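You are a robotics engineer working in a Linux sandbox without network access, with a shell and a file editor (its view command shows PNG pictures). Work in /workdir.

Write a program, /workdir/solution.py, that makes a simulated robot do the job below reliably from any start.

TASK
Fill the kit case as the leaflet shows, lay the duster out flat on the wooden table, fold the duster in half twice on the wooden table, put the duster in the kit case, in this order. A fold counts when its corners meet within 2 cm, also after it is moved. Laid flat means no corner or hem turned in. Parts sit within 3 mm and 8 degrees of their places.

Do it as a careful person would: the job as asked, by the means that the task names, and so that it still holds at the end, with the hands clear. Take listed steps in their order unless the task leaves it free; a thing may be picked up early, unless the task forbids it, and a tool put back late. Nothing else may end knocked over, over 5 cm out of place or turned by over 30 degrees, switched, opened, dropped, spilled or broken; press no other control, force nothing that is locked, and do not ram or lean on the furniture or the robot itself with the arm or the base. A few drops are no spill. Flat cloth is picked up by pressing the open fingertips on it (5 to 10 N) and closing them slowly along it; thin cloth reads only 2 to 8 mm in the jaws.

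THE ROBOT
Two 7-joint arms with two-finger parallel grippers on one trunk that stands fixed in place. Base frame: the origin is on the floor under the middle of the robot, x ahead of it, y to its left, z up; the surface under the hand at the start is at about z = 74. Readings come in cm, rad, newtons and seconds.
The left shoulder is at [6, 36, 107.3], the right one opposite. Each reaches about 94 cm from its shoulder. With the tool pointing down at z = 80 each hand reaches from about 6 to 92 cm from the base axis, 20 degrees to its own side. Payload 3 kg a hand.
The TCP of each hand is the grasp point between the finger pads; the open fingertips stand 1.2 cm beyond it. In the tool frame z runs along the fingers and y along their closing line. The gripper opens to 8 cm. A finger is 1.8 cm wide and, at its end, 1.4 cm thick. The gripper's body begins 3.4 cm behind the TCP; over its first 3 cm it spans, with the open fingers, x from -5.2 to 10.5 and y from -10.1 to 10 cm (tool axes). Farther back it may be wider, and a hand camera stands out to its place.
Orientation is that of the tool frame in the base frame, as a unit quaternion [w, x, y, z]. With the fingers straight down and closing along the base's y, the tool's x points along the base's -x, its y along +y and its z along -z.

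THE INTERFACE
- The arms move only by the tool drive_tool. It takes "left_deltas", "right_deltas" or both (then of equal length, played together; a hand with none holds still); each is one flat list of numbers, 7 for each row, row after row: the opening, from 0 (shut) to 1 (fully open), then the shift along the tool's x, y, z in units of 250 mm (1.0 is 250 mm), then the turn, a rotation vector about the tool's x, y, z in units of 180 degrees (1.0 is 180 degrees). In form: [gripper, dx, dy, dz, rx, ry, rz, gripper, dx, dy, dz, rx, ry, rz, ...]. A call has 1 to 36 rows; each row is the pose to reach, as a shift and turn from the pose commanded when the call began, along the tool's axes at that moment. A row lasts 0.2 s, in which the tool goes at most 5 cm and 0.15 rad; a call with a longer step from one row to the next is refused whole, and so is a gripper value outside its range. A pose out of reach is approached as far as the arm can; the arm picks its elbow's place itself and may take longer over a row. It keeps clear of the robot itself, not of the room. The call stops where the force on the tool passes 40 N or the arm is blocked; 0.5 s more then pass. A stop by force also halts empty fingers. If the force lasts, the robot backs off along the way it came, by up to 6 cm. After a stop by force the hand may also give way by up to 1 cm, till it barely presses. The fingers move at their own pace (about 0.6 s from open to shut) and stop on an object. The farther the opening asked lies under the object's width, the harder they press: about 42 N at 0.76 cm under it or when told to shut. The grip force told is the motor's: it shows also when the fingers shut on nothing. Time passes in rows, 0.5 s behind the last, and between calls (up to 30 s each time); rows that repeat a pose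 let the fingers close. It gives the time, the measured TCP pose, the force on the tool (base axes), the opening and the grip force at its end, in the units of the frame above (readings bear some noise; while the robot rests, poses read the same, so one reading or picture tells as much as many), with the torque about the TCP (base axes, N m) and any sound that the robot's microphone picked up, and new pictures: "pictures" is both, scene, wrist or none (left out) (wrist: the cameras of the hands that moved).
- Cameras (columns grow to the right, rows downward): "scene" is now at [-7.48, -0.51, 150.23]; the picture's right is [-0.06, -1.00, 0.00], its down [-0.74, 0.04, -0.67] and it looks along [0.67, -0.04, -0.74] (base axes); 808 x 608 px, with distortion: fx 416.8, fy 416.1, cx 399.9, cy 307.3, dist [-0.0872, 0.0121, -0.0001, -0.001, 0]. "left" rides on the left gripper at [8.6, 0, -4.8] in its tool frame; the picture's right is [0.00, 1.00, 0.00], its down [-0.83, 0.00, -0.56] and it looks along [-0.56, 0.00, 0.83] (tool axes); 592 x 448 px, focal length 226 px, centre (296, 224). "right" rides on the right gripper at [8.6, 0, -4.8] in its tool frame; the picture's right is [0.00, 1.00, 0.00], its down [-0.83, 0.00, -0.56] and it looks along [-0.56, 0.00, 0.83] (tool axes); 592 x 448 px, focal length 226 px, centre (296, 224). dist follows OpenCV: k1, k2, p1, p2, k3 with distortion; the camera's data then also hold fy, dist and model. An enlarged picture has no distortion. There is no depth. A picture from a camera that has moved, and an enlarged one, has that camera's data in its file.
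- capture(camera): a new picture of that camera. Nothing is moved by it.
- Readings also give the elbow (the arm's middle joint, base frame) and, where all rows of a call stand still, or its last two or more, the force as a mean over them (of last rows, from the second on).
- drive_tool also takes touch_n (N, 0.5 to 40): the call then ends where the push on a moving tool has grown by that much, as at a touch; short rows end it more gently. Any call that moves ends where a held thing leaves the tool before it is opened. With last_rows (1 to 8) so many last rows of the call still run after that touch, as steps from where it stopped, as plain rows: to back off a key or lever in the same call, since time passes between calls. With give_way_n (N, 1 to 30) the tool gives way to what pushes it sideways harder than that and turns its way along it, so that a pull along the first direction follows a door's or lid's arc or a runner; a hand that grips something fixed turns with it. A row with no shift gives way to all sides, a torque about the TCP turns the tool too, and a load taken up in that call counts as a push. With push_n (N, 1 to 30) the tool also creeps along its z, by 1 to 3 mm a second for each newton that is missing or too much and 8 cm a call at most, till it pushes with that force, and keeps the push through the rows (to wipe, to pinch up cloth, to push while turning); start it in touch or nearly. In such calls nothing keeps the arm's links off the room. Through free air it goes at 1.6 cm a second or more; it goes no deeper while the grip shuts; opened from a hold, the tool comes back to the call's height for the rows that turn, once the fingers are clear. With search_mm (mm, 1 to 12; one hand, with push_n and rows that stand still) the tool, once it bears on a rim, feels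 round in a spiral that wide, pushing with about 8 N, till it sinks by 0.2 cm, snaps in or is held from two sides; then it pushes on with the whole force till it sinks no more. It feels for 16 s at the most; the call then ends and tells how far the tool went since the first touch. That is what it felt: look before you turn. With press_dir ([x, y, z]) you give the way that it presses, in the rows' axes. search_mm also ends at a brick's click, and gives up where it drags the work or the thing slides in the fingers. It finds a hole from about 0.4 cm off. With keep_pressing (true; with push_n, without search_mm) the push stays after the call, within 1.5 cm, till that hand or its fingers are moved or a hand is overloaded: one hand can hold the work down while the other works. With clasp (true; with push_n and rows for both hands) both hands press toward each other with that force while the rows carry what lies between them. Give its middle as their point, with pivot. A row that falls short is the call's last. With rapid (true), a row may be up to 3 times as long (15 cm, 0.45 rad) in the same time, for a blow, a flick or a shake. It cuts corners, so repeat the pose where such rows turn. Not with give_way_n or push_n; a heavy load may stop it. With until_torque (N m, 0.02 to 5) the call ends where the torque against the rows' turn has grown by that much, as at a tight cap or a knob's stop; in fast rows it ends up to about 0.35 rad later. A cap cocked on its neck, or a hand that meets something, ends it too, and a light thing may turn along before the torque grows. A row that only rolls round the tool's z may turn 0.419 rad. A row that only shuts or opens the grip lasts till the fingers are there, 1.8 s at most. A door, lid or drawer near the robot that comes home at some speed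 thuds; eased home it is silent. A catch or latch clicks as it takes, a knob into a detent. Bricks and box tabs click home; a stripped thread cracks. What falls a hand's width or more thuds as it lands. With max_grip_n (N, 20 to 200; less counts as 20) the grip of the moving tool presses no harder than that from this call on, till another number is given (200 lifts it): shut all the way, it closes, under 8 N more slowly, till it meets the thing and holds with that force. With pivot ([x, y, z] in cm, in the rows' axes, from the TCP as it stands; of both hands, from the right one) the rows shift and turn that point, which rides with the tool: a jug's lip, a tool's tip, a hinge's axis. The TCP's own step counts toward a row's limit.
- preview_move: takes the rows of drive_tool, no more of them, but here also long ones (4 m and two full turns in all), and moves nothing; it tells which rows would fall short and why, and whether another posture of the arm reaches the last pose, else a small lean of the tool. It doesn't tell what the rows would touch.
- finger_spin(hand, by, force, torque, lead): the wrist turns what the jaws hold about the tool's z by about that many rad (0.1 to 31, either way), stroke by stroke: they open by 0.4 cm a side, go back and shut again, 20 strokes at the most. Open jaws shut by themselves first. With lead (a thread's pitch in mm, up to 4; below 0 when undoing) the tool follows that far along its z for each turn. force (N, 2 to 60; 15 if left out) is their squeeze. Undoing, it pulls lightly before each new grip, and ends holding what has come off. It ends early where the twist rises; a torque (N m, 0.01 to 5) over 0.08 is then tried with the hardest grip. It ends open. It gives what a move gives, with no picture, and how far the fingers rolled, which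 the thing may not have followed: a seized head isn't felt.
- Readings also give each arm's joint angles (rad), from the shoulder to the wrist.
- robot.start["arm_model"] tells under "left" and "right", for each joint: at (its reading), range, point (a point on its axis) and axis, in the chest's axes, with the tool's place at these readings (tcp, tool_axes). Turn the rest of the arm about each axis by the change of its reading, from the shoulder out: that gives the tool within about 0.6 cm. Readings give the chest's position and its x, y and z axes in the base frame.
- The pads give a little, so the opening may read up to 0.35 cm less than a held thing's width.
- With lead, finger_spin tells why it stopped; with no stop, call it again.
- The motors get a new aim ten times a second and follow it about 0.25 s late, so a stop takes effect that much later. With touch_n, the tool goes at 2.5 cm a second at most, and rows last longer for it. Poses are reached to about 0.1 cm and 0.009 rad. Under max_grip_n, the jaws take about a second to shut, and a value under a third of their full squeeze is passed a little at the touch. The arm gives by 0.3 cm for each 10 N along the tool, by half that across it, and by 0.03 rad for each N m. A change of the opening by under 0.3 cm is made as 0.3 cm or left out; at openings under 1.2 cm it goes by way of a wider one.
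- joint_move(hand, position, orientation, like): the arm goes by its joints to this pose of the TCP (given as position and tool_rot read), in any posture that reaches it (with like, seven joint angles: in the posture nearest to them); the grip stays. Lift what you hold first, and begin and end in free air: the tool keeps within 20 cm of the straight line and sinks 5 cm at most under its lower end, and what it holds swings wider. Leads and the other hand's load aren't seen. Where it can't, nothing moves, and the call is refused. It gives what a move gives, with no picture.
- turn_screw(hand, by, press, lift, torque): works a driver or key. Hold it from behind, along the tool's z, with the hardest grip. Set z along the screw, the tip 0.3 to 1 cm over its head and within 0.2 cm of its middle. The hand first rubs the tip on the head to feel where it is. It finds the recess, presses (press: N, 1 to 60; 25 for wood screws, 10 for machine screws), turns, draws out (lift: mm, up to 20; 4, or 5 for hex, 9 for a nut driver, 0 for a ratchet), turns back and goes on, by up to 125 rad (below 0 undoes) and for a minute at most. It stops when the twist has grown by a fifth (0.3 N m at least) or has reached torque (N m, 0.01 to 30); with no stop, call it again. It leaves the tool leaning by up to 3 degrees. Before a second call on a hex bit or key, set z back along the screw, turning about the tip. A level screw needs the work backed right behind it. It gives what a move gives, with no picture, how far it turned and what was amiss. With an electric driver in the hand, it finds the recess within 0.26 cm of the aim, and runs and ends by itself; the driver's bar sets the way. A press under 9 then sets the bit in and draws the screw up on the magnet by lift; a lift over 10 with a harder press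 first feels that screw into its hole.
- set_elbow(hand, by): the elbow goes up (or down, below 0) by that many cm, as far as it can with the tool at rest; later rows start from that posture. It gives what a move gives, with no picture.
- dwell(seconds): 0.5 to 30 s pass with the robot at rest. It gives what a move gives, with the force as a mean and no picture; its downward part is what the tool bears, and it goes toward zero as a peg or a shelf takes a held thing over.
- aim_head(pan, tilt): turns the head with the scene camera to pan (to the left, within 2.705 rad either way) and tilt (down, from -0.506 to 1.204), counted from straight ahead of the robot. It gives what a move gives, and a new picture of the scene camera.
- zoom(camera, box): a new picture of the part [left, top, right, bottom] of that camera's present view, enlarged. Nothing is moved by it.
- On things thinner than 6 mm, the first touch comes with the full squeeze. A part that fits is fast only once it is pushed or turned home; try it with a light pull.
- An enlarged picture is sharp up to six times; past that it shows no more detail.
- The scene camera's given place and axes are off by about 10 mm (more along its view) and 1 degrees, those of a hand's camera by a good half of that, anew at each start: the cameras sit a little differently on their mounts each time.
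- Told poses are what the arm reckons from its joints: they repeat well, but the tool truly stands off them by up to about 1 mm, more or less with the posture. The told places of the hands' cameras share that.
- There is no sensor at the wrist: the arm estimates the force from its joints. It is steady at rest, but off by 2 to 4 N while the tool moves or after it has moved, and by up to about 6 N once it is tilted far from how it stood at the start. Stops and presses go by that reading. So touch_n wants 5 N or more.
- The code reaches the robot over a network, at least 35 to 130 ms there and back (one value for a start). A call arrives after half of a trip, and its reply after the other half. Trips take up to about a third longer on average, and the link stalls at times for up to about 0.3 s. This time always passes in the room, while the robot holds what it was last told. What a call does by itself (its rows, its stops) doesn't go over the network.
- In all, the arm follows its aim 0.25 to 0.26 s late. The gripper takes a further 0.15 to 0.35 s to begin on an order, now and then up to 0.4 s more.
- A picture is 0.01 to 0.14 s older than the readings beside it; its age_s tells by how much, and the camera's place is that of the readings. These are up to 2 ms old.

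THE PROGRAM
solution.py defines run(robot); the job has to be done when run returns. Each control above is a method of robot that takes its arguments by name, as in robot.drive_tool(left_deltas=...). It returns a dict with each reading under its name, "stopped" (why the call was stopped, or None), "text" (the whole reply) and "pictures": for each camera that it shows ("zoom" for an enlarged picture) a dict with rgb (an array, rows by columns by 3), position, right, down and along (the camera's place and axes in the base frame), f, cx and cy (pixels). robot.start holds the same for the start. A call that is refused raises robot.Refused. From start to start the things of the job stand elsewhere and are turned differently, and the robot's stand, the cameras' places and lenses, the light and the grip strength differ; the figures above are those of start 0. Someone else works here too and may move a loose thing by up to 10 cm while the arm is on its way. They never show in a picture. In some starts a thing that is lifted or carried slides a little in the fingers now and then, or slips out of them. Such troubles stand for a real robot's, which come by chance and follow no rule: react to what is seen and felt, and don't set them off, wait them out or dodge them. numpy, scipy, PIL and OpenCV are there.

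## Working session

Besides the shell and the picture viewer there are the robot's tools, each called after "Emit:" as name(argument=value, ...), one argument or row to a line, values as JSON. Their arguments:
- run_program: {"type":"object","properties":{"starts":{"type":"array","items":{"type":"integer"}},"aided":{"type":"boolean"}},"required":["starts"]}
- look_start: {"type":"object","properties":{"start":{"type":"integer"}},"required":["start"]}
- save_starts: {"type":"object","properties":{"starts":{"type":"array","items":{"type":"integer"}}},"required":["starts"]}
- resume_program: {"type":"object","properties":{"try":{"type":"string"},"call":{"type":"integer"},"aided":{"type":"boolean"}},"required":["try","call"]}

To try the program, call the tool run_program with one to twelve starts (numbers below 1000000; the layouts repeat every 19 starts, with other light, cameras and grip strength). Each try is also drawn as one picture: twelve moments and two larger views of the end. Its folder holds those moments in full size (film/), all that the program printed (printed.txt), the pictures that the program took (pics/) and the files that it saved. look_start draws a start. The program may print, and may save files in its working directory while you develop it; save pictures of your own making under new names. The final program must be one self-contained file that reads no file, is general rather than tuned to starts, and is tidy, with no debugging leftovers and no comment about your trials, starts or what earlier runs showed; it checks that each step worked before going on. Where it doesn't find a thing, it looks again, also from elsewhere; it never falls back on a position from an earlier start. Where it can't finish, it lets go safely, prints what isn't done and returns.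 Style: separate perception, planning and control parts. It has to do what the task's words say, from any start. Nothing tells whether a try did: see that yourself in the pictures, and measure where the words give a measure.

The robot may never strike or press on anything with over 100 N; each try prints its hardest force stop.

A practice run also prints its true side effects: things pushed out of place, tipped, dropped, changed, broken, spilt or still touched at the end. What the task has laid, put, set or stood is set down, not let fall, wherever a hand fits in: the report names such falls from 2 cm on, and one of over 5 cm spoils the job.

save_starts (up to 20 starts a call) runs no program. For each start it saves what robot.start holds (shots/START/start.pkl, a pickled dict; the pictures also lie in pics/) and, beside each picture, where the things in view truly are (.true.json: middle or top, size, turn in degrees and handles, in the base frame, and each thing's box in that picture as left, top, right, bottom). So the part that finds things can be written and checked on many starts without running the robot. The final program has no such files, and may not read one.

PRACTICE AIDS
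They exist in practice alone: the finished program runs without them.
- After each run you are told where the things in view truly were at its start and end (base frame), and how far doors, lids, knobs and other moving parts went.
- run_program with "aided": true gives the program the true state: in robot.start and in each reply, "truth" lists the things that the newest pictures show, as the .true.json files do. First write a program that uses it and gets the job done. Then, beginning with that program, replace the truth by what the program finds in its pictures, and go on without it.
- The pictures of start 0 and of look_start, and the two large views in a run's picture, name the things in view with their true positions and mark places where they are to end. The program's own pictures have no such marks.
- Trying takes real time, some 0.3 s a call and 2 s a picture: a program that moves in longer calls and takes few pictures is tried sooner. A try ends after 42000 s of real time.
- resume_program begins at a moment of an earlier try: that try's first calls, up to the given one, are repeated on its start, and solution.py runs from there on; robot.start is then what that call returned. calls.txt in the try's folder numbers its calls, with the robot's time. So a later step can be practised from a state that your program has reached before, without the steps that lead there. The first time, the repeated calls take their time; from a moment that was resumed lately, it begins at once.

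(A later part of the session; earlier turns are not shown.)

```bash
cd /workdir && cat src/p_duster.py src/z_run.py
```

```text
class DusterWork:
    """Lays the duster flat, folds it twice and puts it in the case."""
    HOLDING = 0.08                   # the least opening that shows cloth between the pads
    PATIENCE = 7200                  # seconds after which the duster isn't begun anew

    def __init__(self, place):
        self.place, self.arms, self.eyes, self.table = place, place.arms, place.eyes, place.table
        self.planner = DusterPlanner(place.table, place.case)
        self.arms.obstacles = self.planner.obstacles
        self.seen_at = self.table.left - 26
        self.trailing = 0.0          # 1 if the far hem trailed when the duster was last laid, -1 if the near
        self.slack = 0.0             # how much of its length that lay had to leave in wrinkles
        self.side = None             # the side that the hem lay on by which it was last laid
        self.overhangs = False       # whether so much of it hangs over the table's edge that it may slide off
        self.folded = False          # whether it has been folded since it was last drawn out
        self.gathered = {}           # for each hand, how thick the cloth was that it last kneaded together

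    # ---- looking

    def sheet_in(self, picture, z, counts=lambda places: True):
        """The outline at height z of that part of the duster which `counts`."""
        table = self.table
        plan = Plan(picture, (table.front - 5, table.right), (table.back, table.left), z, 0.125)
        plan.seen &= counts(plan.places)
        on_case = np.all(np.abs(self.place.case.local(plan.places)) < CASE_HALF + 1, axis=-1)
        return Sheet(plan, np.where(on_case, 0.3, 0.2))

    def find_case(self):
        """Measures the case anew, since it may have been moved; False if it can't be seen."""
        place = self.place
        place.make_room_for("right")
        found = any(place.remeasure_case(picture, []) for picture in place.case_views())
        self.planner = DusterPlanner(self.table, place.case)
        self.arms.obstacles = self.planner.obstacles
        return found

    def take_view(self):
        """Takes a hand right above where the duster was seen, and the other aside; returns the first."""
        table = self.table
        hand = "left" if self.seen_at > self.planner.case_side else "right"
        view = pulled_into_reach(hand, Pose((table.front + 15, max(self.seen_at, table.right + 22), 116), 0, 20))
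        aside = Pose((table.front + 4, np.clip(view.position[1] - 42, table.right + 20, -25), 110))
        step = {"left": view, "right": aside} if hand == "left" else {"left": self.place.park("left"), "right": view}
        if not self.place.go(step, opening=FULL_OPENING):
            return None
        for tangled in filter(self.arms.is_tangled, HANDS):
            self.arms.untangle(tangled, step[tangled])
        return hand

    def look(self, z=TABLE_Z + 0.2):
        """The duster's outline at height z, seen from right above it."""
        elsewhere = [self.place.case.middle[1], self.planner.lane - 10, self.planner.lane + 30]
        for _ in range(8):
            hand = self.take_view()
            picture = hand and self.eyes.look(hand)
            sheet = picture and self.sheet_in(picture, z)
            if not (sheet and sheet.found):
                self.seen_at = elsewhere.pop() if elsewhere else self.seen_at
            elif abs(sheet.middle[1] - self.seen_at) > 12:
                self.seen_at = sheet.middle[1]
            else:
                outline = np.c_[sheet.outline, np.full(len(sheet.outline), z)]
                closer = self.sheet_in(self.eyes.enlarge(hand, picture, outline, 2.0), z)
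                self.overhangs = np.sum(sheet.outline[:, 0] < self.table.front + 0.3) * OUTLINE_STEP > 12
                return closer if closer.found else sheet
        raise Unfinished("the duster can't be found")

    def seen_reach(self, corner, outward, slope):
        """How far outward the corner of the folded duster seems to reach in a slanting view, or None."""
        for step in self.planner.views(corner, outward * np.sign(slope), abs(slope))[:3]:
            (hand,) = step
            self.place.make_room_for(hand)
            if self.place.go(step, opening=FULL_OPENING):
                picture = self.eyes.enlarge(hand, self.eyes.look(hand), corner[None] - at(outward * 4, 0), 8.0)
                sheet = self.sheet_in(picture, corner[2])
                if sheet.found:
                    return sheet.reach(outward)
        return None

    def corners_meet(self, sheet, floor):
        """Whether the four corners of the duster, folded twice, lie close on each other.

        One that stands up seems to reach farther when it is seen across the duster than from outside.
        """
        corners = sheet.quadrilateral()
        corner, outward = at(corners[2], floor + 0.1), unit(corners[2] - corners[0])
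        across, outside = (self.seen_reach(corner, outward, slope) for slope in (1.0, -0.7))
        return across is None or outside is None or across - outside < 1.7

    # ---- taking and letting go

    def holds(self, hand):
        return self.arms.opening[hand] == 0 and self.arms.width(hand) > self.HOLDING

    def knead(self, pinches, shares, more=0.0):
        """Presses the fingertips on the cloth, and moves them along it through these shares of their opening."""
        now = self.arms.poses(pinches)
        rows = [{hand: pose.shifted(pose.axes[:, 1] * 0.03 * (k % 2)) for hand, pose in now.items()}
                for k in range(len(shares))]
        openings = [{hand: pinch.opening * share for hand, pinch in pinches.items()} for share in shares]
        push = max(pinch.push for pinch in pinches.values()) + more
        if not self.arms.press(rows, openings, push, max_grip_n=30):
            self.arms.send([self.arms.poses(pinches)], openings[-1:])

    def sweep_shut(self, hands):
        """Lowers the open fingertips till they touch, and closes them without pressing."""
        for hand in hands:
            self.arms.shift([hand], UP * -1.1, pace=0.12, touch_n=5)
        self.arms.jaws(hands, 0.0, 4, max_grip_n=200)

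    def pinch(self, pinches, more=0.0):
        """Pinches the cloth; False if the hands can't get there."""
        start = {hand: pose.shifted(UP * 0.55) for hand, pose in poses_of(pinches).items()}
        if not self.place.approach(start, {hand: pinch.opening for hand, pinch in pinches.items()}):
            self.planner.refused += poses_of(pinches).items()
            return False
        pressed = {hand: pinch for hand, pinch in pinches.items() if pinch.push}
        if pressed:
            self.knead(pressed, (1, 1, 1, 1, 0.85, 0.7, 0.55, 0.4, 0.2, 0, 0), more)
            self.gathered.update({hand: self.arms.width(hand) for hand in pressed})
        swept = [hand for hand, pinch in pinches.items() if not pinch.push]
        if swept:
            self.sweep_shut(swept)
        self.arms.shift(pinches, UP * 0.6, max_grip_n=200)
        return True

    def take(self, pinches):
        """Pinches up the cloth, once more with a hand that comes up empty; True if all hands hold it."""
        if len(pinches) == 1 and not any(map(self.holds, HANDS)):
            self.place.make_room_for(*pinches)
        if self.pinch(pinches):
            empty = {hand: pinch for hand, pinch in pinches.items() if not self.holds(hand)}
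            if not empty or (self.pinch(empty, 3.0) and all(self.holds(hand) for hand in pinches)):
                self.planner.refused = []
                return True
        self.set_down()
        return False

    def release(self, hands, opening=7.0):
        self.arms.jaws(hands, opening)
        self.arms.rise(hands, 82, pace=2.5)

    def carry(self, steps, pace):
        """Takes the duster through steps; if that fails, sets it down."""
        if all(map(self.holds, steps[0])) and self.arms.move(*steps, pace=pace) and all(map(self.holds, steps[-1])):
            return True
        self.set_down()
        return False

    def set_down(self):
        """Lets the duster go on the table: where it is, if it has hardly left it, else on a free spot."""
        arms, holding = self.arms, [hand for hand in HANDS if self.holds(hand)]
        spot, poses = np.array([self.table.front + 18, self.planner.lane + 5]), arms.poses(holding)
        if holding and not self.overhangs and all(
                pose.position[2] < 83 and self.table.holds(pose.position, 2)
                and pose.position[1] > self.planner.case_side + 3 for pose in poses.values()):
            arms.move(landed(poses), pace=2.0)
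        elif len(holding) == 2:
            pair = Pair(poses)
            arms.move(*pair.swing(spot, 92, 92), pair.step(spot, PINCH_Z + 1.5), pace=2.5)
        elif holding:
            self.place.make_room_for(*holding)
            arms.rise(holding, 100)
            arms.move(*({hand: leaned_into_reach(hand, Pose(at(spot, z), WRIST_MIDDLE[hand])) for hand in holding}
                        for z in (105, PINCH_Z + 3)), pace=2.5)
        self.release(HANDS)
        self.seen_at = spot[1]

    # ---- laying flat

    def drag_out(self, sheet, tips):
        """Hangs the duster from the first tip in reach and draws it along the table.

        Returns where that tip ends, if the duster was drawn out in full.
        """
        if self.folded:              # farther in, the fingers get the top layer alone
            tips = [tip.shifted(tip.inward * 3.5) for tip in tips]
        for hand, tip in itertools.product(HANDS, tips):
            pinches = cheapest(self.planner.pinches(hand, sheet, tip))
            if pinches:
                break
        else:
            raise Unfinished("the duster lies out of reach")
        steps = self.planner.drag(hand)
        up = leaned_into_reach(hand, pinches[0].pose.raised_to(92 if hand == "left" else 112))
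        if not (self.take({hand: pinches[0]}) and self.carry([{hand: up}], 3.5) and self.carry(steps[:1], 3.5)
                and self.carry(steps[1:], 2.5)):
            return None
        head = self.arms.pose(hand).position[:2]
        self.release([hand], 4.0)
        self.seen_at, self.trailing, self.side, self.folded = head[1] - 18, 0.0, None, False
        return head if hand == "left" else None

    def spread(self, plan):
        arms = self.arms
        if all(self.take(pinches) and self.carry(steps, 3.5) for pinches, steps in plan.takes()):
            arms.move(plan.stretched(), pace=0.4, touch_n=6)
            if self.carry(plan.lay(Pair(arms.poses()).span - 0.9), 2.0):
                self.release(HANDS)
                self.seen_at, self.trailing, self.slack = plan.lane, -plan.way, plan.slack

    def likely_hems(self, sheet):
        """The pairs of tips to lay the duster by, the best first.

        What is turned in at a hem stays so while that hem is held. So the hems take turns, and the
        nearly open duster is turned the same way from one lay to the next: each of them gets to trail.
        """
        costs = {0: 0.0, 1: 0.2, -1: 0.2, 2: 0.6 if sheet.area < 900 else 3.0}
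        if self.side is not None:
            costs[2 if self.side == 2 else 0] += 3.0
        if self.side in (1, -1) and sheet.area > 900:
            costs[-self.side] += 1.0
        rated = [(cost + costs[side_of(a, b)], (a, b)) for cost, a, b in hems(sheet) if cost < 1.2]
        return cheapest(choice for choice in rated if choice[0] < 2.2)

    def lay_by_hem(self, sheet):
        """Lays the duster by its likeliest hem, after sliding that within good reach; False if there is none."""
        for tips in self.likely_hems(sheet)[:4]:
            strokes = self.planner.fetches(sheet, tips)
            if strokes is None:
                continue
            for hand, press, shift in filter(None, strokes):
                self.stroke({hand: press}, {hand: shift})
            if any(strokes):
                sheet = self.look()
                tips = [sheet.tip_near(tip.place + (stroke[2][:2] if stroke else 0)) for tip, stroke in zip(tips, strokes)]
            plan = dist(*(tip.place for tip in tips)) > 15 and (
                self.planner.spread(sheet, *tips, True, 0.0) or self.planner.spread(sheet, *tips, True))
            if plan:
                self.spread(plan)
                self.side = side_of(*tips)
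            return True
        return False

    def stroke(self, presses, shifts, turn=0.0):
        """Presses fingertips on the cloth, and slides and turns them with it."""
        if len(presses) == 1:
            self.place.make_room_for(*presses)
        openings = {hand: press.opening for hand, press in presses.items()}
        if self.place.approach({hand: pose.shifted(UP * 0.45) for hand, pose in poses_of(presses).items()}, openings, 81):
            now, longest = self.arms.poses(presses), max(map(np.linalg.norm, shifts.values()))
            shares = np.r_[np.zeros(6), np.linspace(0, 1, min(3 + int(max(longest / 0.7, abs(turn) / 2)), 30)), 1]
            rows = [{hand: pose.shifted(shifts[hand] * share).turned(UP, turn * share) for hand, pose in now.items()}
                    for share in shares]
            self.arms.press(rows, [openings] * len(rows), max(press.push for press in presses.values()))
            self.arms.rise(presses, 81, pace=2.0)

    def smooth(self, sheet):
        """Draws the corners of a nearly flat duster out, two at a time."""
        for presses, shifts in self.planner.smoothing(sheet):
            self.stroke(presses, shifts)
        self.trailing = 0.0

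    def open_kite(self, sheet, head):
        """Lays the duster by the tip that it was drawn out by, and a point of its flank; False if it can't."""
        tip = sheet.tip_near(head)
        plan = self.planner.spread(sheet, tip, kite_flank(sheet, tip), False)
        if plan:
            self.spread(plan)
        return bool(plan)

    def is_slack(self, sheet, before):
        """Whether smoothing is worth while, after it gave these areas."""
        least = min(before[-1] + 15, 1060) if before else 930 - 30 * self.slack
        return len(before) < 2 and sheet.area > least and sheet.bluntness() < 2.2

    def lay_flat(self):
        """Draws the duster out, lays it by its hems and smooths it; returns the plan for its first fold."""
        head, best, idle, near, smoothed = None, 700.0, 3, 0, []
        while self.arms.readings["time"] < self.PATIENCE:
            sheet = self.look()
            near += sheet.area > 1030
            if sheet.area > 1060 and sheet.shortfall() < min(0.5 + 0.025 * near, 1.0):
                plan = self.planner.first_fold(sheet.quadrilateral(), self.trailing)
                if plan:
                    return plan
            if self.is_slack(sheet, smoothed):
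                self.smooth(sheet)
                smoothed.append(sheet.area)
                continue
            best, idle = (sheet.area, 0) if sheet.area > best + 40 else (best, idle + 1)
            smoothed, self.slack = [], 0.0
            if head is not None:
                laid = self.open_kite(sheet, head)
            else:
                laid = sheet.area > 300 and idle < (5 if sheet.area > 800 else 3) and self.lay_by_hem(sheet)
            tips = likely_corners(sheet)[:4] + [sheet.tip_at(sheet.outline[:, 0].argmin())]
            if head is not None:
                tips.sort(key=lambda tip: -dist(tip.place, head))
            head = None
            if not laid:
                head, best, idle = self.drag_out(sheet, tips), 0.0, 0
        raise Unfinished("the duster won't lie flat and neat")

    # ---- folding

    def slide_to_edge(self, sheet, plan_slide):
        """Draws the folded duster along the table till a corner overhangs; returns its corners then, or None."""
        for leeway in (0.6, 0.6, 0.8, 1.2):
            corners = sheet.folded_corners()
            slide = plan_slide(corners, leeway)
            if not slide:
                return corners if slide is None else None
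            self.stroke(*slide)
            sheet = self.look()
        return None

    def take_at_edge(self, is_neat, plan_slide, take):
        """Slides the duster to the table's edge if it is neatly folded, and takes it; returns the plan, or None."""
        for attempt in range(2):
            sheet = self.look()
            corners = self.slide_to_edge(sheet, plan_slide) if attempt or is_neat(sheet) else None
            plan = None if corners is None else take(corners)
            if plan or corners is None:
                return plan
        return None

    def scoop(self, plan):
        """Closes the jaws on an overhanging corner; False if the hand can't get there."""
        arms, (above, *way) = self.arms, plan.way_in()
        self.place.make_room_for(plan.hand)
        if not (self.place.go(above, opening=FULL_OPENING) and arms.can_reach(way)):
            return False
        if arms.move(way[0], pace=0.5, touch_n=10) and arms.move(*way[1:], pace=0.7):
            arms.play(plan.closing())
            return True
        arms.move(way[0], above, pace=1.5)
        return False

    def grips(self, hand, layers):
        """Whether so many layers of cloth lie flat between the pads."""
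        return abs(self.arms.width(hand) - 0.05 - 0.0975 * layers) < 0.06

    def take_middle(self, plan):
        """Pinches both ends of the middle line, and once more where the cloth comes up in more than one ridge."""
        if not self.take(plan.pinches):
            return False
        crooked = {hand: pinch for hand, pinch in plan.pinches.items() if self.gathered[hand] > 0.325}
        if not crooked:
            return True
        self.knead(crooked, (0, 0, 0, 0, 0.2, 0.4, 0.55, 0.7, 0.85, 1, 1.1, 1.1))
        return self.take({hand: pinch.shifted(at(heading(pinch.pose.yaw) * -0.5, 0)) for hand, pinch in crooked.items()})

    def first_fold(self, plan):
        """Lays the flat duster down doubled, and pushes its crease over."""
        self.trailing, self.side, self.folded = 0.0, None, True
        if self.take_middle(plan) and self.carry(plan.lift(), 2.2) and self.carry(plan.lay(), 1.6):
            self.arms.play(plan.push_over())
            self.seen_at = plan.centre[1]

    def take_end(self, corners):
        """Takes the right end of the duster, folded once, in both hands; returns the plan for it, or None."""
        plan = next((plan for plan in self.planner.turnovers(corners) if self.scoop(plan.scoop)), None)
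        if plan is None:
            return None
        if self.grips("left", 2) and any(self.pinch({"right": plan.pinch}, more) and self.holds("right")
                                         for more in (0, 3)):
            return plan
        self.release(["right"])
        self.arms.play(plan.scoop.undoing())
        return None

    def aim(self, plan):
        """Looks where the end that stays lies now; False if it isn't there."""
        end = np.array([at(corner - plan.along * back, TABLE_Z) for corner in (plan.near, plan.far) for back in (0, 8)])
        sheet = self.sheet_in(self.eyes.enlarge("left", self.eyes.look("left"), end, 4.0), TABLE_Z + 0.3,
                              lambda places: (plan.near - places) @ plan.along < 9)
        if not sheet.found:
            return False
        _, far, near, _ = sheet.quadrilateral()
        if dist(near, plan.near) > 5 or abs(dist(near, far) - HALF_FOLD) > 2:
            return False
        plan.aim_at(near, near + unit(far - near) * HALF_FOLD)
        return True

    def second_fold(self):
        """Carries one end of the duster, folded once, over on to the other; True if it gets there."""
        plan = self.take_at_edge(Sheet.is_half, self.planner.slide_half, self.take_end)
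        if not (plan and self.carry(plan.rise(), 1.6)):
            return False
        if not self.aim(plan):
            self.set_down()
            return False
        if not self.carry(plan.fall(), 1.2):
            return False
        self.arms.play(plan.letting_go("right"))
        self.place.make_room_for("left")
        self.arms.play(plan.letting_go("left"))
        self.seen_at = plan.near[1] - 9
        return True

    # ---- putting it away

    def take_corners(self, corners):
        """Takes the duster, folded twice, by its four corners; returns the plan for it, or None."""
        self.find_case()
        plan = next(filter(self.scoop, self.planner.scoops(corners)), None)
        if plan is None or self.grips("right", 4):
            return plan
        self.arms.play(plan.undoing())
        return None

    def stow(self):
        """Lays the folded duster in the tray; True if it gets there."""
        plan = self.take_at_edge(lambda sheet: sheet.is_quarter() and self.corners_meet(sheet, TABLE_Z),
                                 self.planner.slide_quarter, self.take_corners)
        if plan is None:
            return False
        over, *lay = self.planner.stow(plan)
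        if not (self.carry(plan.lift() + [over], 2.0) and self.carry(lay, 1.4)):
            return False
        return self.arms.play(self.planner.leave(plan))

    def is_stowed(self):
        self.find_case()
        self.seen_at = self.place.case.middle[1]
        sheet = self.look(TRAY_Z + 0.4)
        return self.planner.is_stowed(sheet) and self.corners_meet(sheet, TRAY_Z)

    def run(self):
        """Goes through the steps, and begins anew from the flat duster where one of them goes wrong."""
        while True:
            self.find_case()
            self.first_fold(self.lay_flat())
            if self.second_fold() and self.stow() and self.is_stowed():
                return


def run(robot):
    place = Workplace(robot)
    jobs = {"filling the kit case": KitWork, "folding the duster and putting it in the case": DusterWork}
    try:
        place.survey()
        for name, work in list(jobs.items()):
            work(place).run()
            del jobs[name]
    except (Unfinished, robot.Refused) as trouble:
        print(f"Not done: {', '.join(jobs)} ({trouble}).")
    place.stand_clear()
```

```bash
cd /workdir && cat src/k_arms.py src/m_place.py; tail -n 14 runs/082_start233/calls.txt | cut -c1-200; cat dev/full.py
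```

```text
# =====================================================================================
# Control
# =====================================================================================

class Unfinished(Exception):
    """A part of the job can't be done."""


class Arms:
    """Moves the hands through steps in the base frame and keeps the latest readings."""
    ROWS, ROW_TURN = 36, 7.2

    def __init__(self, robot):
        self.robot = robot
        self.readings = dict(robot.start)
        self.opening = {hand: self.width(hand) for hand in HANDS}
        self.obstacles = []
        self.stopped = None

    def pose(self, hand):
        return unwound(hand, Pose.read(self.readings, hand))

    def poses(self, hands=HANDS):
        return {hand: self.pose(hand) for hand in hands}

    def width(self, hand):
        return self.readings[hand + "_gripper_width"]

    def force(self, hand):
        return np.array(self.readings[hand + "_ft_force"])

    def is_at(self, step):
        return all(dist(self.pose(hand).position, pose.position) < 1.2
                   and np.linalg.norm(turn_between(self.pose(hand).axes, pose.axes)) < 0.06
                   for hand, pose in step.items())

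    def deltas(self, rows, openings):
        """The robot's form of steps, each with an opening for every hand."""
        deltas = {}
        for hand, now in self.poses(rows[0]).items():
            turn, deltas[hand + "_deltas"] = np.zeros(3), []
            for row, opening in zip(rows, openings):
                turn = continued(turn, turn_between(now.axes, row[hand].axes))
                deltas[hand + "_deltas"] += map(float, (
                    np.clip(opening[hand] / FULL_OPENING, 0, 1),
                    *(row[hand].position - now.position) @ now.axes / 25, *turn / np.pi))
        return deltas

    def send(self, rows, openings, **options):
        """Drives through short steps in one call; True unless it is stopped."""
        try:
            self.readings.update(self.robot.drive_tool(pictures="none", **self.deltas(rows, openings), **options))
        except self.robot.Refused as refusal:
            self.stopped = f"refused: {refusal}"
            return False
        self.opening.update(openings[-1])
        self.stopped = self.readings["stopped"]
        return not self.stopped

    def press(self, rows, openings, push, **options):
        """Drives through short steps with the fingertips pressed down; True unless that is stopped."""
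        down = np.mean([-UP @ pose.axes for pose in rows[0].values()], axis=0)
        return self.send(rows, openings, push_n=push, press_dir=down.tolist(), **options)

    def move(self, *steps, pace=4.5, opening=None, **options):
        """Takes the hands through steps, `pace` cm a row; True if they arrive.

        The jaws go to `opening`, which may be a dict with a value for each hand.
        """
        hands = [hand for hand in HANDS if any(hand in step for step in steps)]
        for hand in hands:
            self.lift_elbow(hand)
        grip = {hand: self.opening[hand] if opening is None else opening for hand in hands}
        if isinstance(opening, dict):
            grip = {hand: opening[hand] for hand in hands}
        rows = interpolated(self.poses(hands), steps, pace, self.ROW_TURN)
        return all(self.follow(rows[first:first + self.ROWS], grip, options) for first in range(0, len(rows), self.ROWS))

    def follow(self, rows, grip, options):
        """Drives through short steps, and takes them up once more where an arm that touches nothing balks."""
        if not self.send(rows, [grip] * len(rows), **options):
            if "blocked" not in self.stopped or any(np.linalg.norm(self.force(hand)) > 10 for hand in grip):
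                return False
            now = self.poses(grip)
            reached = np.argmin([sum(dist(row[hand].position, now[hand].position) for hand in grip) for row in rows])
            rest = interpolated(now, rows[reached:], 4.5, self.ROW_TURN)[:self.ROWS]
            if not self.send(rest, [grip] * len(rest), **options):
                return False
        return self.is_at(rows[-1])

    def play(self, rows):
        """Drives through (step, opening) rows that lie close together; True unless that is stopped."""
        steps, openings = [self.poses(rows[0][0])], []
        for step, opening in rows:
            fine = interpolated(steps[-1], [step], 4.5, self.ROW_TURN)
            steps, openings = steps + fine, openings + [dict.fromkeys(step, opening)] * len(fine)
        return all(self.send(steps[1:][first:first + self.ROWS], openings[first:first + self.ROWS])
                   for first in range(0, len(openings), self.ROWS))

    def can_reach(self, steps):
        """Whether the robot can take the way through these steps."""
        rows = interpolated(self.poses(), steps, 40.0, 70.0)[:self.ROWS]
        try:
            reply = self.robot.preview_move(**self.deltas(rows, [self.opening] * len(rows)))
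        except self.robot.Refused:
            return False
        return "fall short" not in reply["text"]

    def can_follow(self, steps):
        """Whether the way through these steps is clear of the room, and the robot can take it."""
        moving = {hand for step in steps for hand in step}
        return all(arms_gap(step) > 0.5 and min(clearance(self.obstacles, step[hand], 0.0) for hand in moving) > 0.2
                   for step in interpolated(self.poses(), steps, 3.0, 10.0)[1:]) and self.can_reach(steps)

    def travel(self, goal, onward=(), opening=None):
        """Takes hands through free air to a step, one first if need be, provided they can go onward."""
        routes = [[goal]] + [[{hand: goal[hand]}, goal] for hand in goal if len(goal) > 1]
        route = next((route for route in routes if self.can_follow([*route, *onward])), None)
        return route is not None and self.move(*route, opening=opening)

    def lift_elbow(self, hand):
        """Brings an elbow back up that has wandered aside, so that it stays clear of the room."""
        pose = self.pose(hand)
        aside = perp(unit((pose.place([0, 0, -20.7]) - SHOULDER[hand])[:2]))
        if pose.position[2] > 81 and abs((self.readings[hand + "_elbow"] - SHOULDER[hand])[:2] @ aside) > 9:
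            with contextlib.suppress(self.robot.Refused):
                self.readings.update(self.robot.set_elbow(hand=hand, by=20))

    def is_tangled(self, hand):
        """Whether the upper arm or the forearm has rolled far from where it is with the elbow up."""
        joints = self.readings[hand + "_joint angles"]
        return max(abs(joints[2]), abs(joints[4])) > 1.2

    def untangle(self, hand, pose):
        """Takes an arm by its joints to a pose, with the elbow up and the wrist unwound."""
        azimuth = np.radians(bearing(pose.position - SHOULDER[hand])) * -SIDE[hand]
        roll = azimuth + np.radians(unwound(hand, pose).yaw) * SIDE[hand]
        x, y, z, w = Rotation.from_matrix(pose.axes).as_quat()
        with contextlib.suppress(self.robot.Refused):
            self.readings.update(self.robot.joint_move(
                hand=hand, position=pose.position.tolist(), orientation=[w, x, y, z],
                like=[azimuth, -0.5, 0.0, 2.5, 0.0, 1.1, roll]))

    def jaws(self, hands, opening, rows=1, **options):
        """Opens or shuts the fingers, evenly over so many rows."""
        return self.send([self.poses(hands)] * rows,
                         [{hand: self.opening[hand] + (opening - self.opening[hand]) * (k + 1) / rows
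                           for hand in hands} for k in range(rows)], **options)

    def shift(self, hands, shift, **options):
        return self.move({hand: self.pose(hand).shifted(shift) for hand in hands}, **options)

    def rise(self, hands, z, **options):
        """Lifts those hands straight up that are lower than z."""
        low = {hand: leaned_into_reach(hand, pose.raised_to(z)) for hand, pose in self.poses(hands).items()
               if pose.position[2] < z - 0.5}
        return not low or self.move(low, **options)


class Eyes:
    """Takes pictures with the hands' cameras, corrected for their mounts and colour casts."""

    def __init__(self, robot):
        self.robot = robot
        self.mount = {hand: np.zeros(6) for hand in HANDS}
        self.gains = {}

    def corrected(self, hand, data):
        picture = Picture.read(data).remounted(self.mount[hand])
        return picture.tinted(self.gains.setdefault(hand, wood_gains(picture)))

    def look(self, hand):
        return self.corrected(hand, self.robot.capture(camera=hand)["pictures"][hand])

    def enlarge(self, hand, picture, points, margin):
        """An enlarged picture of the points and their surroundings, which the present `picture` shows."""
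        around = np.vstack([points + at(heading(angle) * margin * 1.4, 0) for angle in range(45, 360, 90)])
        return self.corrected(hand, self.robot.zoom(camera=hand, box=picture.box_round(around))["pictures"]["zoom"])


class Workplace:
    """The robot at its table: surveys it, and takes the hands about it."""
    LOOKOUTS = ((40, -34), (52, -18), (50, -48))
    RACK_VIEWS = {"right": ((-4, 2, 94, 0, 10), (-6, -2, 100, 70, 10), (-6, 3, 100, -80, 10)),
                  "left": ((-12, 20, 104, -30, 0), (-8, 24, 108, -90, 0), (-6, 24, 104, -140, 0))}
    CASE_VIEWS = ((6, -6, -90), (-3, -11, 0), (16, -6, -60), (-3, 16, 0), (-12, 0, -90))

    def __init__(self, robot):
        self.arms, self.eyes = Arms(robot), Eyes(robot)
        self.case = self.table = None

    # ---- getting about

    def park(self, hand):
        """A pose in which a hand is out of the other's way and view."""
        if hand == "left":
            return Pose((34, 42, 112))
        return Pose((28, -42 if self.case is None else self.case.middle[1] - 13, 114))

    def make_room_for(self, hand):
        other = HANDS[1 - HANDS.index(hand)]
        if not self.arms.is_at({other: self.park(other)}):
            self.go({other: self.park(other)})

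    def go(self, goal, onward=(), opening=None):
        """Takes hands to a step by a free way: directly, from above, or from their parking places."""
        arms = self.arms
        over = {hand: leaned_into_reach(hand, pose.raised_to(max(pose.position[2], 104)))
                for hand, pose in goal.items()}
        arms.rise(goal, min(88, *(pose.position[2] for pose in goal.values())))
        if arms.travel(goal, onward, opening):
            return True
        for retreat in (False, True):
            arms.rise(goal, 104)
            for hand in goal if retreat else ():
                arms.travel({hand: self.park(hand)})
                arms.untangle(hand, self.park(hand))
            if arms.travel(over, [goal, *onward], opening) and arms.move(goal):
                return True
        return False

    def approach(self, step, opening, height=84):
        """Takes open hands down on a step from above."""
        above, near = ({hand: pose.raised_to(z(pose)) for hand, pose in step.items()}
                       for z in (lambda pose: height, lambda pose: pose.position[2] + 2.5))
        return (self.go(above, [step], opening) and self.arms.move(near, pace=3.0)
                and self.arms.move(step, pace=1.3))

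    def hop(self, goal, opening=None):
        """Takes the right hand over the things on the table to a pose; True if it arrives."""
        start, middle = self.arms.pose("right"), self.case.place([-3, -4])
        for height in (94, 104):
            up, down = ([leaned_into_reach("right", higher) for higher in climb(
                self.table, pose, height - pose.position[2]) if pose.position[2] < height] for pose in (start, goal))
            leaving, coming = (leaned_into_reach("right", pose.moved_to(at(middle, height))) for pose in (start, goal))
            for first, detour in itertools.product((up, []), ([], [leaving], [coming], [leaving, coming])):
                steps = [{"right": pose} for pose in (*first, *detour, *down[::-1], goal)]
                if self.arms.can_follow(steps):
                    return self.arms.move(*steps, opening=opening)
        return False

    def stand_clear(self):
        """Sets down by touch what a hand may still hold, and takes both hands up."""
        arms = self.arms
        for hand in HANDS:
            if arms.opening[hand] == 0 and arms.width(hand) > 0.08:
                arms.move({hand: resting(arms.pose(hand), FULL_OPENING, TABLE_Z + 0.5)}, pace=0.5, touch_n=6)
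                arms.jaws([hand], min(arms.width(hand) + 2.5, FULL_OPENING))
        arms.rise(HANDS, 96, pace=2.0)

    # ---- surveying

    def case_views(self):
        """Pictures of the case and its surroundings, from one side after another."""
        for x, y, yaw in self.CASE_VIEWS:
            if self.hop(pulled_into_reach("right", Pose(self.case.place([x, y], 109), yaw, 5)), FULL_OPENING):
                yield self.eyes.look("right")

    def remeasure_case(self, picture, empty):
        """Takes up the place of the case from a picture; False if that doesn't show it."""
        rough, match = match_outline(picture.above_fingers(), self.case)
        case = match > 0.55 and refine_case(self.eyes.enlarge("right", picture, rough.rack_corners(), 1.0), rough, empty)
        self.case = case or self.case
        return bool(case)

    def find_case(self):
        for x, y in self.LOOKOUTS:
            self.go({"left": self.park("left"), "right": Pose((x, y, 114))})
            case, match = match_rack(self.eyes.look("right"), (x - 5, y - 41), (x + 60, y + 34),
                                     0.25, range(-30, 31, 5))
            if match > 0.7:
                return case
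        raise Unfinished("the kit case can't be found")

    def overview(self):
        """Pictures of the whole table from both hands."""
        x, y = self.case.middle
        self.go({"left": Pose((x - 3, y + 45, 116), 0, 5),
                 "right": pulled_into_reach("right", Pose((x, y + 3, 112), 0, 10))})
        return {hand: self.eyes.look(hand) for hand in HANDS}

    def rack_views(self, hand):
        """Traced pictures of the empty rack from several sides."""
        views = []
        self.make_room_for(hand)
        for x, y, z, yaw, pitch in self.RACK_VIEWS[hand]:
            pose = Pose(self.case.place([ROW_X + x, y], z), yaw, pitch)
            self.arms.move({hand: pulled_into_reach(hand, pose)})
            views.append(self.rack_view(hand, self.eyes.look(hand)))
        return views

    def rack_view(self, hand, picture):
        picture = self.eyes.enlarge(hand, picture, self.case.rack_corners(), 2.0)
        return picture, trace_rack(picture, self.case)

    def survey(self):
        """Finds the case and the table, and how the cameras sit on the hands."""
        for _ in range(3):
            self.eyes.mount = {hand: np.zeros(6) for hand in HANDS}
            self.case = self.find_case()
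            overview = self.overview()
            views = {"right": [self.rack_view("right", overview["right"])] + self.rack_views("right"),
                     "left": self.rack_views("left")}
            views = {hand: [view for view in views[hand] if view[1]] for hand in HANDS}
            if len(views["right"]) < 3 or len(views["left"]) < 2:
                continue
            right, self.case, misfit = calibrate(views["right"], self.case)
            left, _, other_misfit = calibrate(views["left"], self.case, fixed=True)
            self.eyes.mount = {"left": left, "right": right}
            self.table = Table([overview[hand].remounted(self.eyes.mount[hand]) for hand in HANDS])
            if self.table.found and max(misfit, other_misfit) < 0.04:
                self.arms.obstacles = fixtures(self.table) + case_solids(self.case)
                return
        raise Unfinished("the table and the case can't be measured")
45 53.9 s drive_tool
46 55.4 s drive_tool
47 56.4 s drive_tool
48 56.4 s capture
49 56.5 s preview_move
50 61.3 s drive_tool
51 61.4 s capture
52 61.4 s capture
53 61.5 s zoom
54 62.5 s drive_tool
55 67.4 s drive_tool
56 68.6 s drive_tool
57 70.3 s drive_tool
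58 71.3 s drive_tool
LIMIT = 1550
class Trial(Logged):
    def look(s, z=TABLE_Z + 0.2):
        if s.arms.readings['time'] > LIMIT and not s.tag.startswith(('fold', 'stow')): raise Unfinished('time')
        return super().look(z)
    def is_stowed(s):
        s.tag = 'stowed'; ok = super().is_stowed(); log('STOWED', ok, s.arms.readings['time']); return ok and not AGAIN
AGAIN = True
real_run = run
KitWork, DusterWork, Workplace = LoggedKit, Trial, LoggedPlace
def run(robot):
    robot = Spy(robot)
    try: real_run(robot); log('END', robot.time)
    except Exception: log(traceback.format_exc()); print('crashed')
    if SHOTS and any(l.startswith(('TAKE False', 'INSERT False', 'ASIDE', 'PLAN None')) for l in open('log.txt')): keep('shots', dict(shots=SHOTS))
```

```bash
cd /workdir && grep -h -E "^(REACH|MEET|REL|STOWED|TRUE|FALSE)" runs/082_start*/log.txt | cut -c1-200 | head -120
```

```text
REL flat [72.8 21.7 74.6] [[-33.2, 0.5, 0.4], [-34.1, -32.8, -0.3], [-0.5, -33.6, -0.5]] max 47.3 top 75.0 [7.98, 7.96] call 271
REL carried [33.2 17.8 76. ] [[-1.9, -0.4, 0.5], [0.5, -33.3, -0.1], [1.3, -33.6, 0.1]] max 33.6 top 92.9 [0.23, 0.23] call 279
REL carried [40.4 17.8 74.1] [[0.2, -0.5, 1.3], [-0.3, -33.5, 0.3], [-0.1, -33.9, 0.0]] max 33.9 top 76.1 [0.23, 0.23] call 281
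REL look [41.  17.6 74.1] [[0.4, -0.5, 1.4], [0.3, -33.5, 0.3], [0.6, -33.8, 0.0]] max 33.8 top 75.5 [7.98, 7.96] call 287
REL look [39.  17.2 74.1] [[0.3, -0.5, 1.4], [-6.5, -32.6, -0.9], [-6.2, -33.0, -1.2]] max 33.6 top 75.5 [8.0, 8.0] call 298
REL scooped [38.7 17.  74.1] [[0.3, -0.6, 1.4], [-4.8, -31.6, 4.5], [-4.7, -31.7, 4.3]] max 32.3 top 78.6 [0.25, 8.0] call 307
REL carried [40.7 16.7 74.1] [[0.2, -0.6, 1.4], [-3.9, -15.9, 17.6], [-3.7, -16.1, 17.5]] max 24.1 top 91.7 [0.25, 0.48] call 323
REL top [40.7 16.7 74.1] [[0.2, -0.6, 1.4], [-3.9, -15.9, 17.6], [-3.7, -16.1, 17.5]] max 24.1 top 91.7 [0.25, 0.48] call 324
REL carried [41.  17.2 74.1] [[0.3, -0.7, 1.4], [-0.3, -2.3, 5.0], [-0.1, -2.4, 5.0]] max 5.5 top 79.1 [0.25, 0.46] call 328
REL look [41.1 17.3 74.1] [[-0.1, -0.1, 0.3], [-0.9, 0.7, 0.6], [-1.0, 0.2, 0.7]] max 1.3 top 76.2 [7.96, 7.98] call 339
REL flat [70.  16.6 74.4] [[-33.2, 0.0, -0.3], [-32.6, -33.1, -0.2], [1.0, -33.3, -0.3]] max 47.7 top 75.4 [7.98, 8.0] call 680
REL carried [34.2 17.2 76.3] [[-0.8, 0.6, -0.3], [-3.0, -32.5, 0.0], [-0.1, -33.3, -0.2]] max 33.9 top 92.8 [0.23, 0.23] call 688
REL carried [40.8 17.6 74.1] [[-0.6, 0.2, 0.1], [-0.4, -33.0, 0.2], [-0.1, -33.9, 0.1]] max 34.1 top 76.0 [0.23, 0.23] call 690
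REL look [41.4 17.6 74.1] [[-0.4, 0.1, 0.1], [0.2, -33.2, 0.3], [0.2, -33.9, 0.1]] max 34.0 top 75.3 [8.0, 8.0] call 696
REL look [39.3 17.1 74.1] [[-0.4, 0.2, 0.1], [-6.4, -32.2, -0.6], [-6.4, -32.9, -0.9]] max 33.7 top 75.0 [8.0, 8.0] call 707
REL scooped [39.2 17.  74.1] [[-0.4, 0.3, 0.1], [-5.4, -31.0, 3.7], [-5.1, -31.6, 4.0]] max 32.5 top 78.1 [0.25, 8.0] call 716
REL carried [39.8 17.8 74.1] [[-0.3, 0.3, 0.1], [-3.2, -16.8, 16.7], [-2.8, -17.0, 17.3]] max 24.5 top 91.4 [0.25, 0.18] call 725
REL top [39.8 17.8 74.1] [[-0.3, 0.3, 0.1], [-3.2, -16.8, 16.7], [-2.8, -17.0, 17.3]] max 24.5 top 91.4 [0.25, 0.18] call 726
REL carried [40.3 18.4 74.1] [[-0.4, 0.3, 0.1], [-0.7, -2.4, 4.3], [-0.1, -2.1, 4.9]] max 5.4 top 79.0 [0.25, 0.18] call 730
REL look [40.3 18.4 74.1] [[-0.4, 0.3, 0.2], [-0.6, 0.6, 0.6], [-0.2, 0.6, 1.5]] max 1.6 top 75.9 [7.98, 7.98] call 742
REACH 1.0 1.15
REACH -0.7 -0.87
MEET False
REL met [40.3 18.4 74.1] [[-0.4, 0.3, 0.2], [-0.6, 0.6, 0.6], [-0.2, 0.6, 1.5]] max 1.6 top 75.9 [7.98, 7.98] call 754
REL flat [75.7 24.1 74.8] [[-33.0, 0.9, -0.5], [-33.4, -32.5, -0.4], [0.0, -33.4, -0.7]] max 47.6 top 74.8 [7.99, 7.99] call 504
REL carried [39.3 22.8 76.3] [[-1.8, 0.6, 0.0], [-2.6, -32.8, -0.2], [-1.5, -33.5, -0.3]] max 34.1 top 92.9 [0.31, 0.29] call 512
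REL carried [45.1 22.8 74.1] [[0.2, 0.3, 0.7], [0.1, -33.1, 0.3], [0.3, -33.9, 0.4]] max 34.2 top 76.1 [0.29, 0.29] call 514
REL look [46.2 22.8 74.1] [[0.1, 0.3, 0.6], [0.1, -33.2, 0.4], [0.1, -33.9, 0.4]] max 34.2 top 75.1 [7.97, 7.99] call 520
REL look [43.8 22.3 74.1] [[0.3, 0.3, 0.7], [-6.1, -32.4, 0.2], [-6.2, -33.0, -0.2]] max 33.9 top 75.1 [7.99, 7.96] call 531
REL scooped [43.6 22.1 74.1] [[0.4, 0.4, 0.7], [-4.7, -31.4, 4.0], [-4.5, -31.8, 4.2]] max 32.8 top 78.3 [0.25, 7.96] call 540
REL carried [44.1 21.6 74.1] [[0.4, 0.4, 0.6], [-2.7, -15.7, 16.9], [-2.3, -15.8, 17.4]] max 23.6 top 91.5 [0.25, 0.25] call 550
REL top [44.1 21.6 74.1] [[0.4, 0.4, 0.6], [-2.6, -15.7, 16.9], [-2.3, -15.8, 17.4]] max 23.6 top 91.5 [0.25, 0.25] call 551
REL carried [44.1 21.7 74.1] [[0.4, 0.3, 0.7], [0.3, -1.4, 4.4], [0.8, -1.2, 4.9]] max 5.1 top 79.0 [0.25, 0.25] call 555
REL look [43.8 21.8 74.1] [[0.4, 0.3, 0.5], [0.0, 0.9, 1.2], [0.7, 0.8, 2.0]] max 2.3 top 76.9 [7.99, 7.99] call 567
REL flat [84.5 21.9 74.6] [[-32.9, 2.3, -0.5], [-34.9, -31.5, -0.5], [-1.3, -32.5, -0.5]] max 47.0 top 74.9 [8.0, 7.95] call 384
REL carried [43.8 17.5 76.3] [[-1.5, 0.2, -0.2], [-1.7, -33.4, -0.3], [-0.5, -32.8, -0.2]] max 33.6 top 92.8 [0.28, 0.28] call 392
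REL carried [50.5 17.6 74.1] [[-0.2, 0.3, 0.3], [-0.4, -33.5, 0.2], [-0.2, -33.2, 0.0]] max 33.8 top 76.0 [0.28, 0.28] call 394
REL look [51.6 17.6 74.1] [[-0.2, 0.3, 0.3], [-0.5, -33.5, 0.1], [-0.3, -33.2, 0.0]] max 33.8 top 74.9 [8.0, 7.97] call 400
REL look [49.1 17.  74.1] [[-0.2, 0.3, 0.3], [-6.6, -32.7, 0.0], [-6.3, -32.4, -0.3]] max 33.6 top 75.1 [8.0, 8.0] call 411
REL scooped [49.1 17.  74.1] [[-0.3, 0.1, 0.3], [-5.0, -31.9, 4.2], [-4.9, -31.5, 3.6]] max 32.6 top 78.3 [0.25, 8.0] call 420
REL carried [50.  16.6 74.1] [[-0.3, 0.2, 0.3], [-3.2, -16.0, 17.4], [-3.2, -16.1, 16.9]] max 23.9 top 91.5 [0.25, 0.53] call 430
REL top [50.  16.6 74.1] [[-0.3, 0.2, 0.3], [-3.2, -16.0, 17.4], [-3.2, -16.1, 16.9]] max 23.9 top 91.5 [0.25, 0.53] call 431
REL carried [50.3 17.2 74.1] [[-0.3, 0.2, 0.2], [-0.1, -2.2, 4.8], [-0.1, -2.5, 4.5]] max 5.3 top 78.9 [0.25, 0.53] call 435
REL look [50.3 17.7 74.1] [[-0.3, 0.2, 0.2], [-0.3, 0.7, 0.3], [-0.9, -0.4, 0.5]] max 1.3 top 76.2 [8.0, 8.0] call 446
REACH 1.0 -0.05
REACH -0.7 -0.6
MEET True
REL met [50.3 17.7 74.1] [[-0.3, 0.2, 0.2], [-0.3, 0.7, 0.3], [-0.9, -0.4, 0.5]] max 1.3 top 76.2 [8.0, 8.0] call 458
REL look [43.4 10.  72.7] [[-0.7, 0.1, 0.3], [-0.9, 0.5, 0.5], [-1.2, -0.7, 0.7]] max 1.6 top 76.2 [8.0, 8.0] call 469
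REL scooped [43.5  8.7 77.9] [[-0.3, 0.1, 0.4], [-0.3, 0.4, 0.9], [-0.8, -0.5, 0.5]] max 1.1 top 78.8 [8.0, 0.45] call 482
REL carried [ 67.4 -40.1 103.7] [[0.0, 0.0, 0.5], [0.2, 0.0, 1.0], [-0.4, -0.7, 0.5]] max 1.0 top 104.7 [8.0, 0.45] call 485
REL carried [ 55.5 -28.5  78.4] [[0.0, 0.1, 0.5], [0.0, 0.3, 1.0], [-0.4, -0.6, 0.6]] max 1.1 top 79.4 [8.0, 0.45] call 487
REL look [ 52.9 -25.3  74.5] [[0.0, 0.1, 0.2], [0.1, 0.2, 0.5], [-0.1, -1.0, 0.7]] max 1.2 top 76.4 [8.0, 8.0] call 496
REACH 1.0 0.18
REACH -0.7 -0.28
MEET True
REL met [ 52.9 -25.3  74.5] [[0.0, 0.1, 0.2], [0.1, 0.2, 0.5], [-0.1, -1.0, 0.7]] max 1.2 top 76.4 [8.0, 8.0] call 505
STOWED True 847.3
REL flat [77.7 22.6 74.1] [[-33.4, 0.1, 0.0], [-33.3, -33.7, 0.2], [0.3, -33.6, 0.1]] max 47.7 top 74.6 [7.97, 8.01] call 300
REL carried [40.3 17.8 76.3] [[-1.5, 0.0, -0.3], [-3.3, -33.3, -0.3], [-2.2, -33.4, -0.1]] max 33.5 top 92.7 [0.27, 0.27] call 309
REL carried [45.3 17.9 74.1] [[-0.2, 0.0, 0.2], [-0.3, -33.7, 0.9], [-0.1, -33.8, 0.2]] max 33.8 top 76.0 [0.27, 0.27] call 311
REL look [46.2 18.  74.1] [[-0.1, 0.0, 0.2], [-0.3, -33.8, 0.9], [-0.3, -33.8, 0.2]] max 33.8 top 75.3 [7.97, 8.01] call 317
REL look [44.  17.4 74.1] [[-0.1, 0.0, 0.2], [-6.6, -33.0, 0.4], [-6.5, -33.0, -0.3]] max 33.7 top 75.3 [7.99, 8.01] call 328
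REL scooped [43.9 17.3 74.1] [[-0.2, 0.0, 0.1], [-5.1, -32.0, 4.1], [-4.9, -31.9, 3.8]] max 32.7 top 78.2 [0.26, 8.01] call 337
REL carried [45.  16.9 74.1] [[-0.1, 0.0, 0.2], [-3.6, -16.2, 17.4], [-3.4, -16.3, 17.2]] max 24.0 top 91.5 [0.26, 0.53] call 347
REL top [45.  16.9 74.1] [[-0.1, 0.0, 0.2], [-3.6, -16.3, 17.4], [-3.4, -16.4, 17.2]] max 24.1 top 91.5 [0.26, 0.53] call 348
REL carried [45.2 17.3 74.1] [[-0.2, 0.0, 0.1], [-0.2, -2.2, 4.7], [0.0, -2.4, 4.6]] max 5.2 top 78.8 [0.26, 0.53] call 352
REL look [45.4 18.  74.1] [[-0.1, 0.0, 0.2], [-0.3, 0.7, 0.3], [-0.6, -0.1, 0.7]] max 0.9 top 76.2 [7.97, 7.96] call 362
REACH 1.0 -0.05
REACH -0.7 -0.43
MEET True
REL met [45.4 18.  74.1] [[-0.1, 0.0, 0.2], [-0.3, 0.7, 0.3], [-0.6, -0.1, 0.7]] max 0.9 top 76.2 [7.97, 7.96] call 374
REL look [38.1 10.2 72.7] [[-0.3, -0.1, 0.2], [-0.7, 0.5, 0.2], [-0.9, -0.4, 0.5]] max 1.1 top 76.1 [7.97, 7.96] call 385
REL scooped [38.3  8.6 77.5] [[-0.2, 0.2, 0.5], [-0.5, 0.6, 1.3], [-0.7, -0.1, 1.1]] max 1.5 top 78.8 [7.97, 0.42] call 399
REL carried [ 62.1 -40.4 103.1] [[0.1, 0.0, 0.6], [0.3, 0.1, 1.5], [0.0, -0.4, 1.1]] max 1.5 top 104.6 [7.97, 0.42] call 402
REL carried [ 50.2 -28.8  77.9] [[0.0, 0.1, 0.6], [0.1, 0.4, 1.5], [-0.1, -0.3, 1.2]] max 1.6 top 79.4 [7.97, 0.44] call 404
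REL look [ 47.8 -26.2  74.5] [[-0.2, 0.2, 0.2], [-0.1, 0.6, 0.3], [-0.2, -0.4, 0.8]] max 1.1 top 76.2 [7.97, 8.01] call 413
REACH 1.0 0.12
REACH -0.7 -0.5
MEET True
REL met [ 47.8 -26.2  74.5] [[-0.2, 0.2, 0.2], [-0.1, 0.6, 0.3], [-0.2, -0.4, 0.8]] max 1.1 top 76.2 [7.97, 8.01] call 421
STOWED True 730.0
REL flat [76.2 21.6 75.4] [[-33.1, 1.5, -1.3], [-33.2, -31.8, -1.3], [0.5, -32.3, -0.8]] max 47.7 top 75.4 [8.01, 7.99] call 705
REL carried [39.  16.3 76.3] [[-1.9, 1.9, -0.1], [-0.1, -31.2, -0.2], [0.6, -32.1, -0.2]] max 34.1 top 92.9 [0.27, 0.29] call 713
REL carried [45.1 17.1 74.1] [[0.1, 1.0, 0.7], [-0.1, -32.4, 0.4], [0.2, -33.2, 0.0]] max 34.2 top 76.1 [0.27, 0.29] call 715
REL look [46.4 17.4 74.1] [[0.1, 0.9, 0.7], [-0.7, -32.5, 0.3], [-0.4, -33.3, 0.0]] max 34.2 top 75.1 [8.01, 8.01] call 721
REL look [43.7 16.7 74.1] [[0.3, 0.8, 0.7], [-6.3, -31.7, -0.4], [-6.1, -32.5, -0.8]] max 33.9 top 75.1 [8.01, 8.01] call 732
REL scooped [43.5 16.4 74.1] [[0.3, 0.8, 0.7], [-4.2, -31.2, 3.7], [-4.2, -31.5, 3.9]] max 32.8 top 78.0 [0.26, 8.01] call 741
REL carried [43.9 15.9 74.1] [[0.4, 0.8, 0.7], [-1.9, -15.3, 17.0], [-1.8, -15.5, 17.4]] max 23.4 top 91.5 [0.26, 0.49] call 758
REL top [43.9 15.9 74.1] [[0.4, 0.8, 0.7], [-1.9, -15.4, 17.0], [-1.8, -15.5, 17.4]] max 23.4 top 91.5 [0.26, 0.49] call 759
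REL carried [44.2 16.4 74.1] [[0.3, 0.7, 0.5], [0.7, -1.6, 4.3], [1.0, -1.4, 4.7]] max 5.0 top 78.8 [0.26, 0.49] call 763
REL look [44.2 16.4 74.1] [[0.3, 0.7, 0.1], [0.0, 1.2, 0.6], [0.1, 1.2, 1.0]] max 1.6 top 76.4 [8.01, 7.97] call 775
REACH 1.0 0.42
REACH -0.7 -0.85
MEET True
REL met [44.2 16.4 74.1] [[0.3, 0.7, 0.1], [0.0, 1.2, 0.6], [0.1, 1.2, 1.0]] max 1.6 top 76.4 [8.01, 7.97] call 787
REL look [38.6  9.1 72.3] [[-0.5, 1.0, 0.6], [-1.2, 1.4, 1.1], [-1.2, 1.4, 1.5]] max 2.4 top 76.3 [8.01, 7.97] call 798
REL scooped [39.2  7.5 75.8] [[-1.0, 1.4, 2.2], [-1.2, 1.9, 2.9], [-1.2, 1.8, 3.1]] max 3.8 top 78.9 [8.01, 0.42] call 812
REL carried [ 61.8 -40.5 100.9] [[0.5, 0.4, 2.8], [0.7, 0.5, 3.6], [0.8, 0.4, 3.6]] max 3.7 top 104.5 [8.01, 0.42] call 815
REL carried [ 50.4 -29.6  75.8] [[-0.1, 0.9, 2.6], [-0.1, 1.2, 3.5], [0.1, 1.2, 3.6]] max 3.8 top 79.4 [8.01, 0.42] call 817
REL look [ 48.3 -27.7  74.5] [[-0.6, 1.8, 1.3], [-0.6, 1.9, 1.9], [-0.6, 1.5, 2.3]] max 2.8 top 76.8 [8.01, 7.99] call 827
REACH 1.0 1.48
REACH -0.7 -1.79
MEET False
REL met [ 48.3 -27.7  74.5] [[-0.6, 1.8, 1.3], [-0.6, 1.9, 1.9], [-0.6, 1.5, 2.3]] max 2.8 top 76.8 [8.01, 7.99] call 839
STOWED False 1480.2
REL flat [66.5 21.3 74.5] [[-33.7, 1.0, -0.4], [-33.9, -32.2, -0.4], [-0.5, -33.0, -0.4]] max 47.5 top 75.0 [8.0, 8.0] call 307
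REL carried [28.5 15.  76.1] [[-2.7, 0.3, -0.1], [-0.8, -32.2, 0.6], [-0.8, -33.5, 0.1]] max 33.9 top 92.9 [0.24, 0.24] call 315
REL carried [35.2 15.3 74.1] [[-0.1, 0.2, 0.2], [0.1, -32.8, 0.1], [0.2, -33.8, 0.0]] max 34.0 top 76.2 [0.24, 0.24] call 317
REL look [36.9 15.5 74.1] [[0.0, 0.2, 0.2], [-0.8, -32.7, 0.1], [-0.6, -33.7, 0.1]] max 33.9 top 75.1 [7.96, 8.0] call 323
REL look [37.5 14.  74.1] [[0.0, 0.2, 0.2], [-9.5, -31.1, -0.7], [-9.7, -32.1, -0.7]] max 33.7 top 75.0 [7.96, 8.0] call 334
REL scooped [36.8 13.4 74.1] [[0.3, 0.5, 0.3], [-7.5, -30.2, 3.8], [-7.2, -30.8, 4.1]] max 32.4 top 78.2 [0.24, 8.0] call 343
REL carried [37.4 12.8 74.1] [[0.3, 0.4, 0.3], [-4.0, -15.0, 16.9], [-3.6, -15.6, 17.5]] max 23.8 top 91.6 [0.24, 0.48] call 358
REL top [37.4 12.8 74.1] [[0.3, 0.4, 0.3], [-4.0, -15.0, 16.9], [-3.6, -15.6, 17.5]] max 23.8 top 91.6 [0.24, 0.48] call 359
REL carried [37.5 12.9 74.1] [[0.3, 0.4, 0.3], [0.0, -1.5, 4.1], [0.8, -1.7, 4.9]] max 5.2 top 79.0 [0.24, 0.48] call 363
REL look [37.5 12.9 74.1] [[0.3, 0.4, 0.1], [-0.2, 1.0, 0.4], [0.2, 1.1, 0.5]] max 1.2 top 76.3 [8.0, 8.0] call 375
REACH 1.0 -0.01
REACH -0.7 -0.69
MEET True
REL met [37.5 12.9 74.1] [[0.3, 0.4, 0.1], [-0.2, 1.0, 0.4], [0.2, 1.1, 0.5]] max 1.2 top 76.3 [8.0, 8.0] call 387
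```

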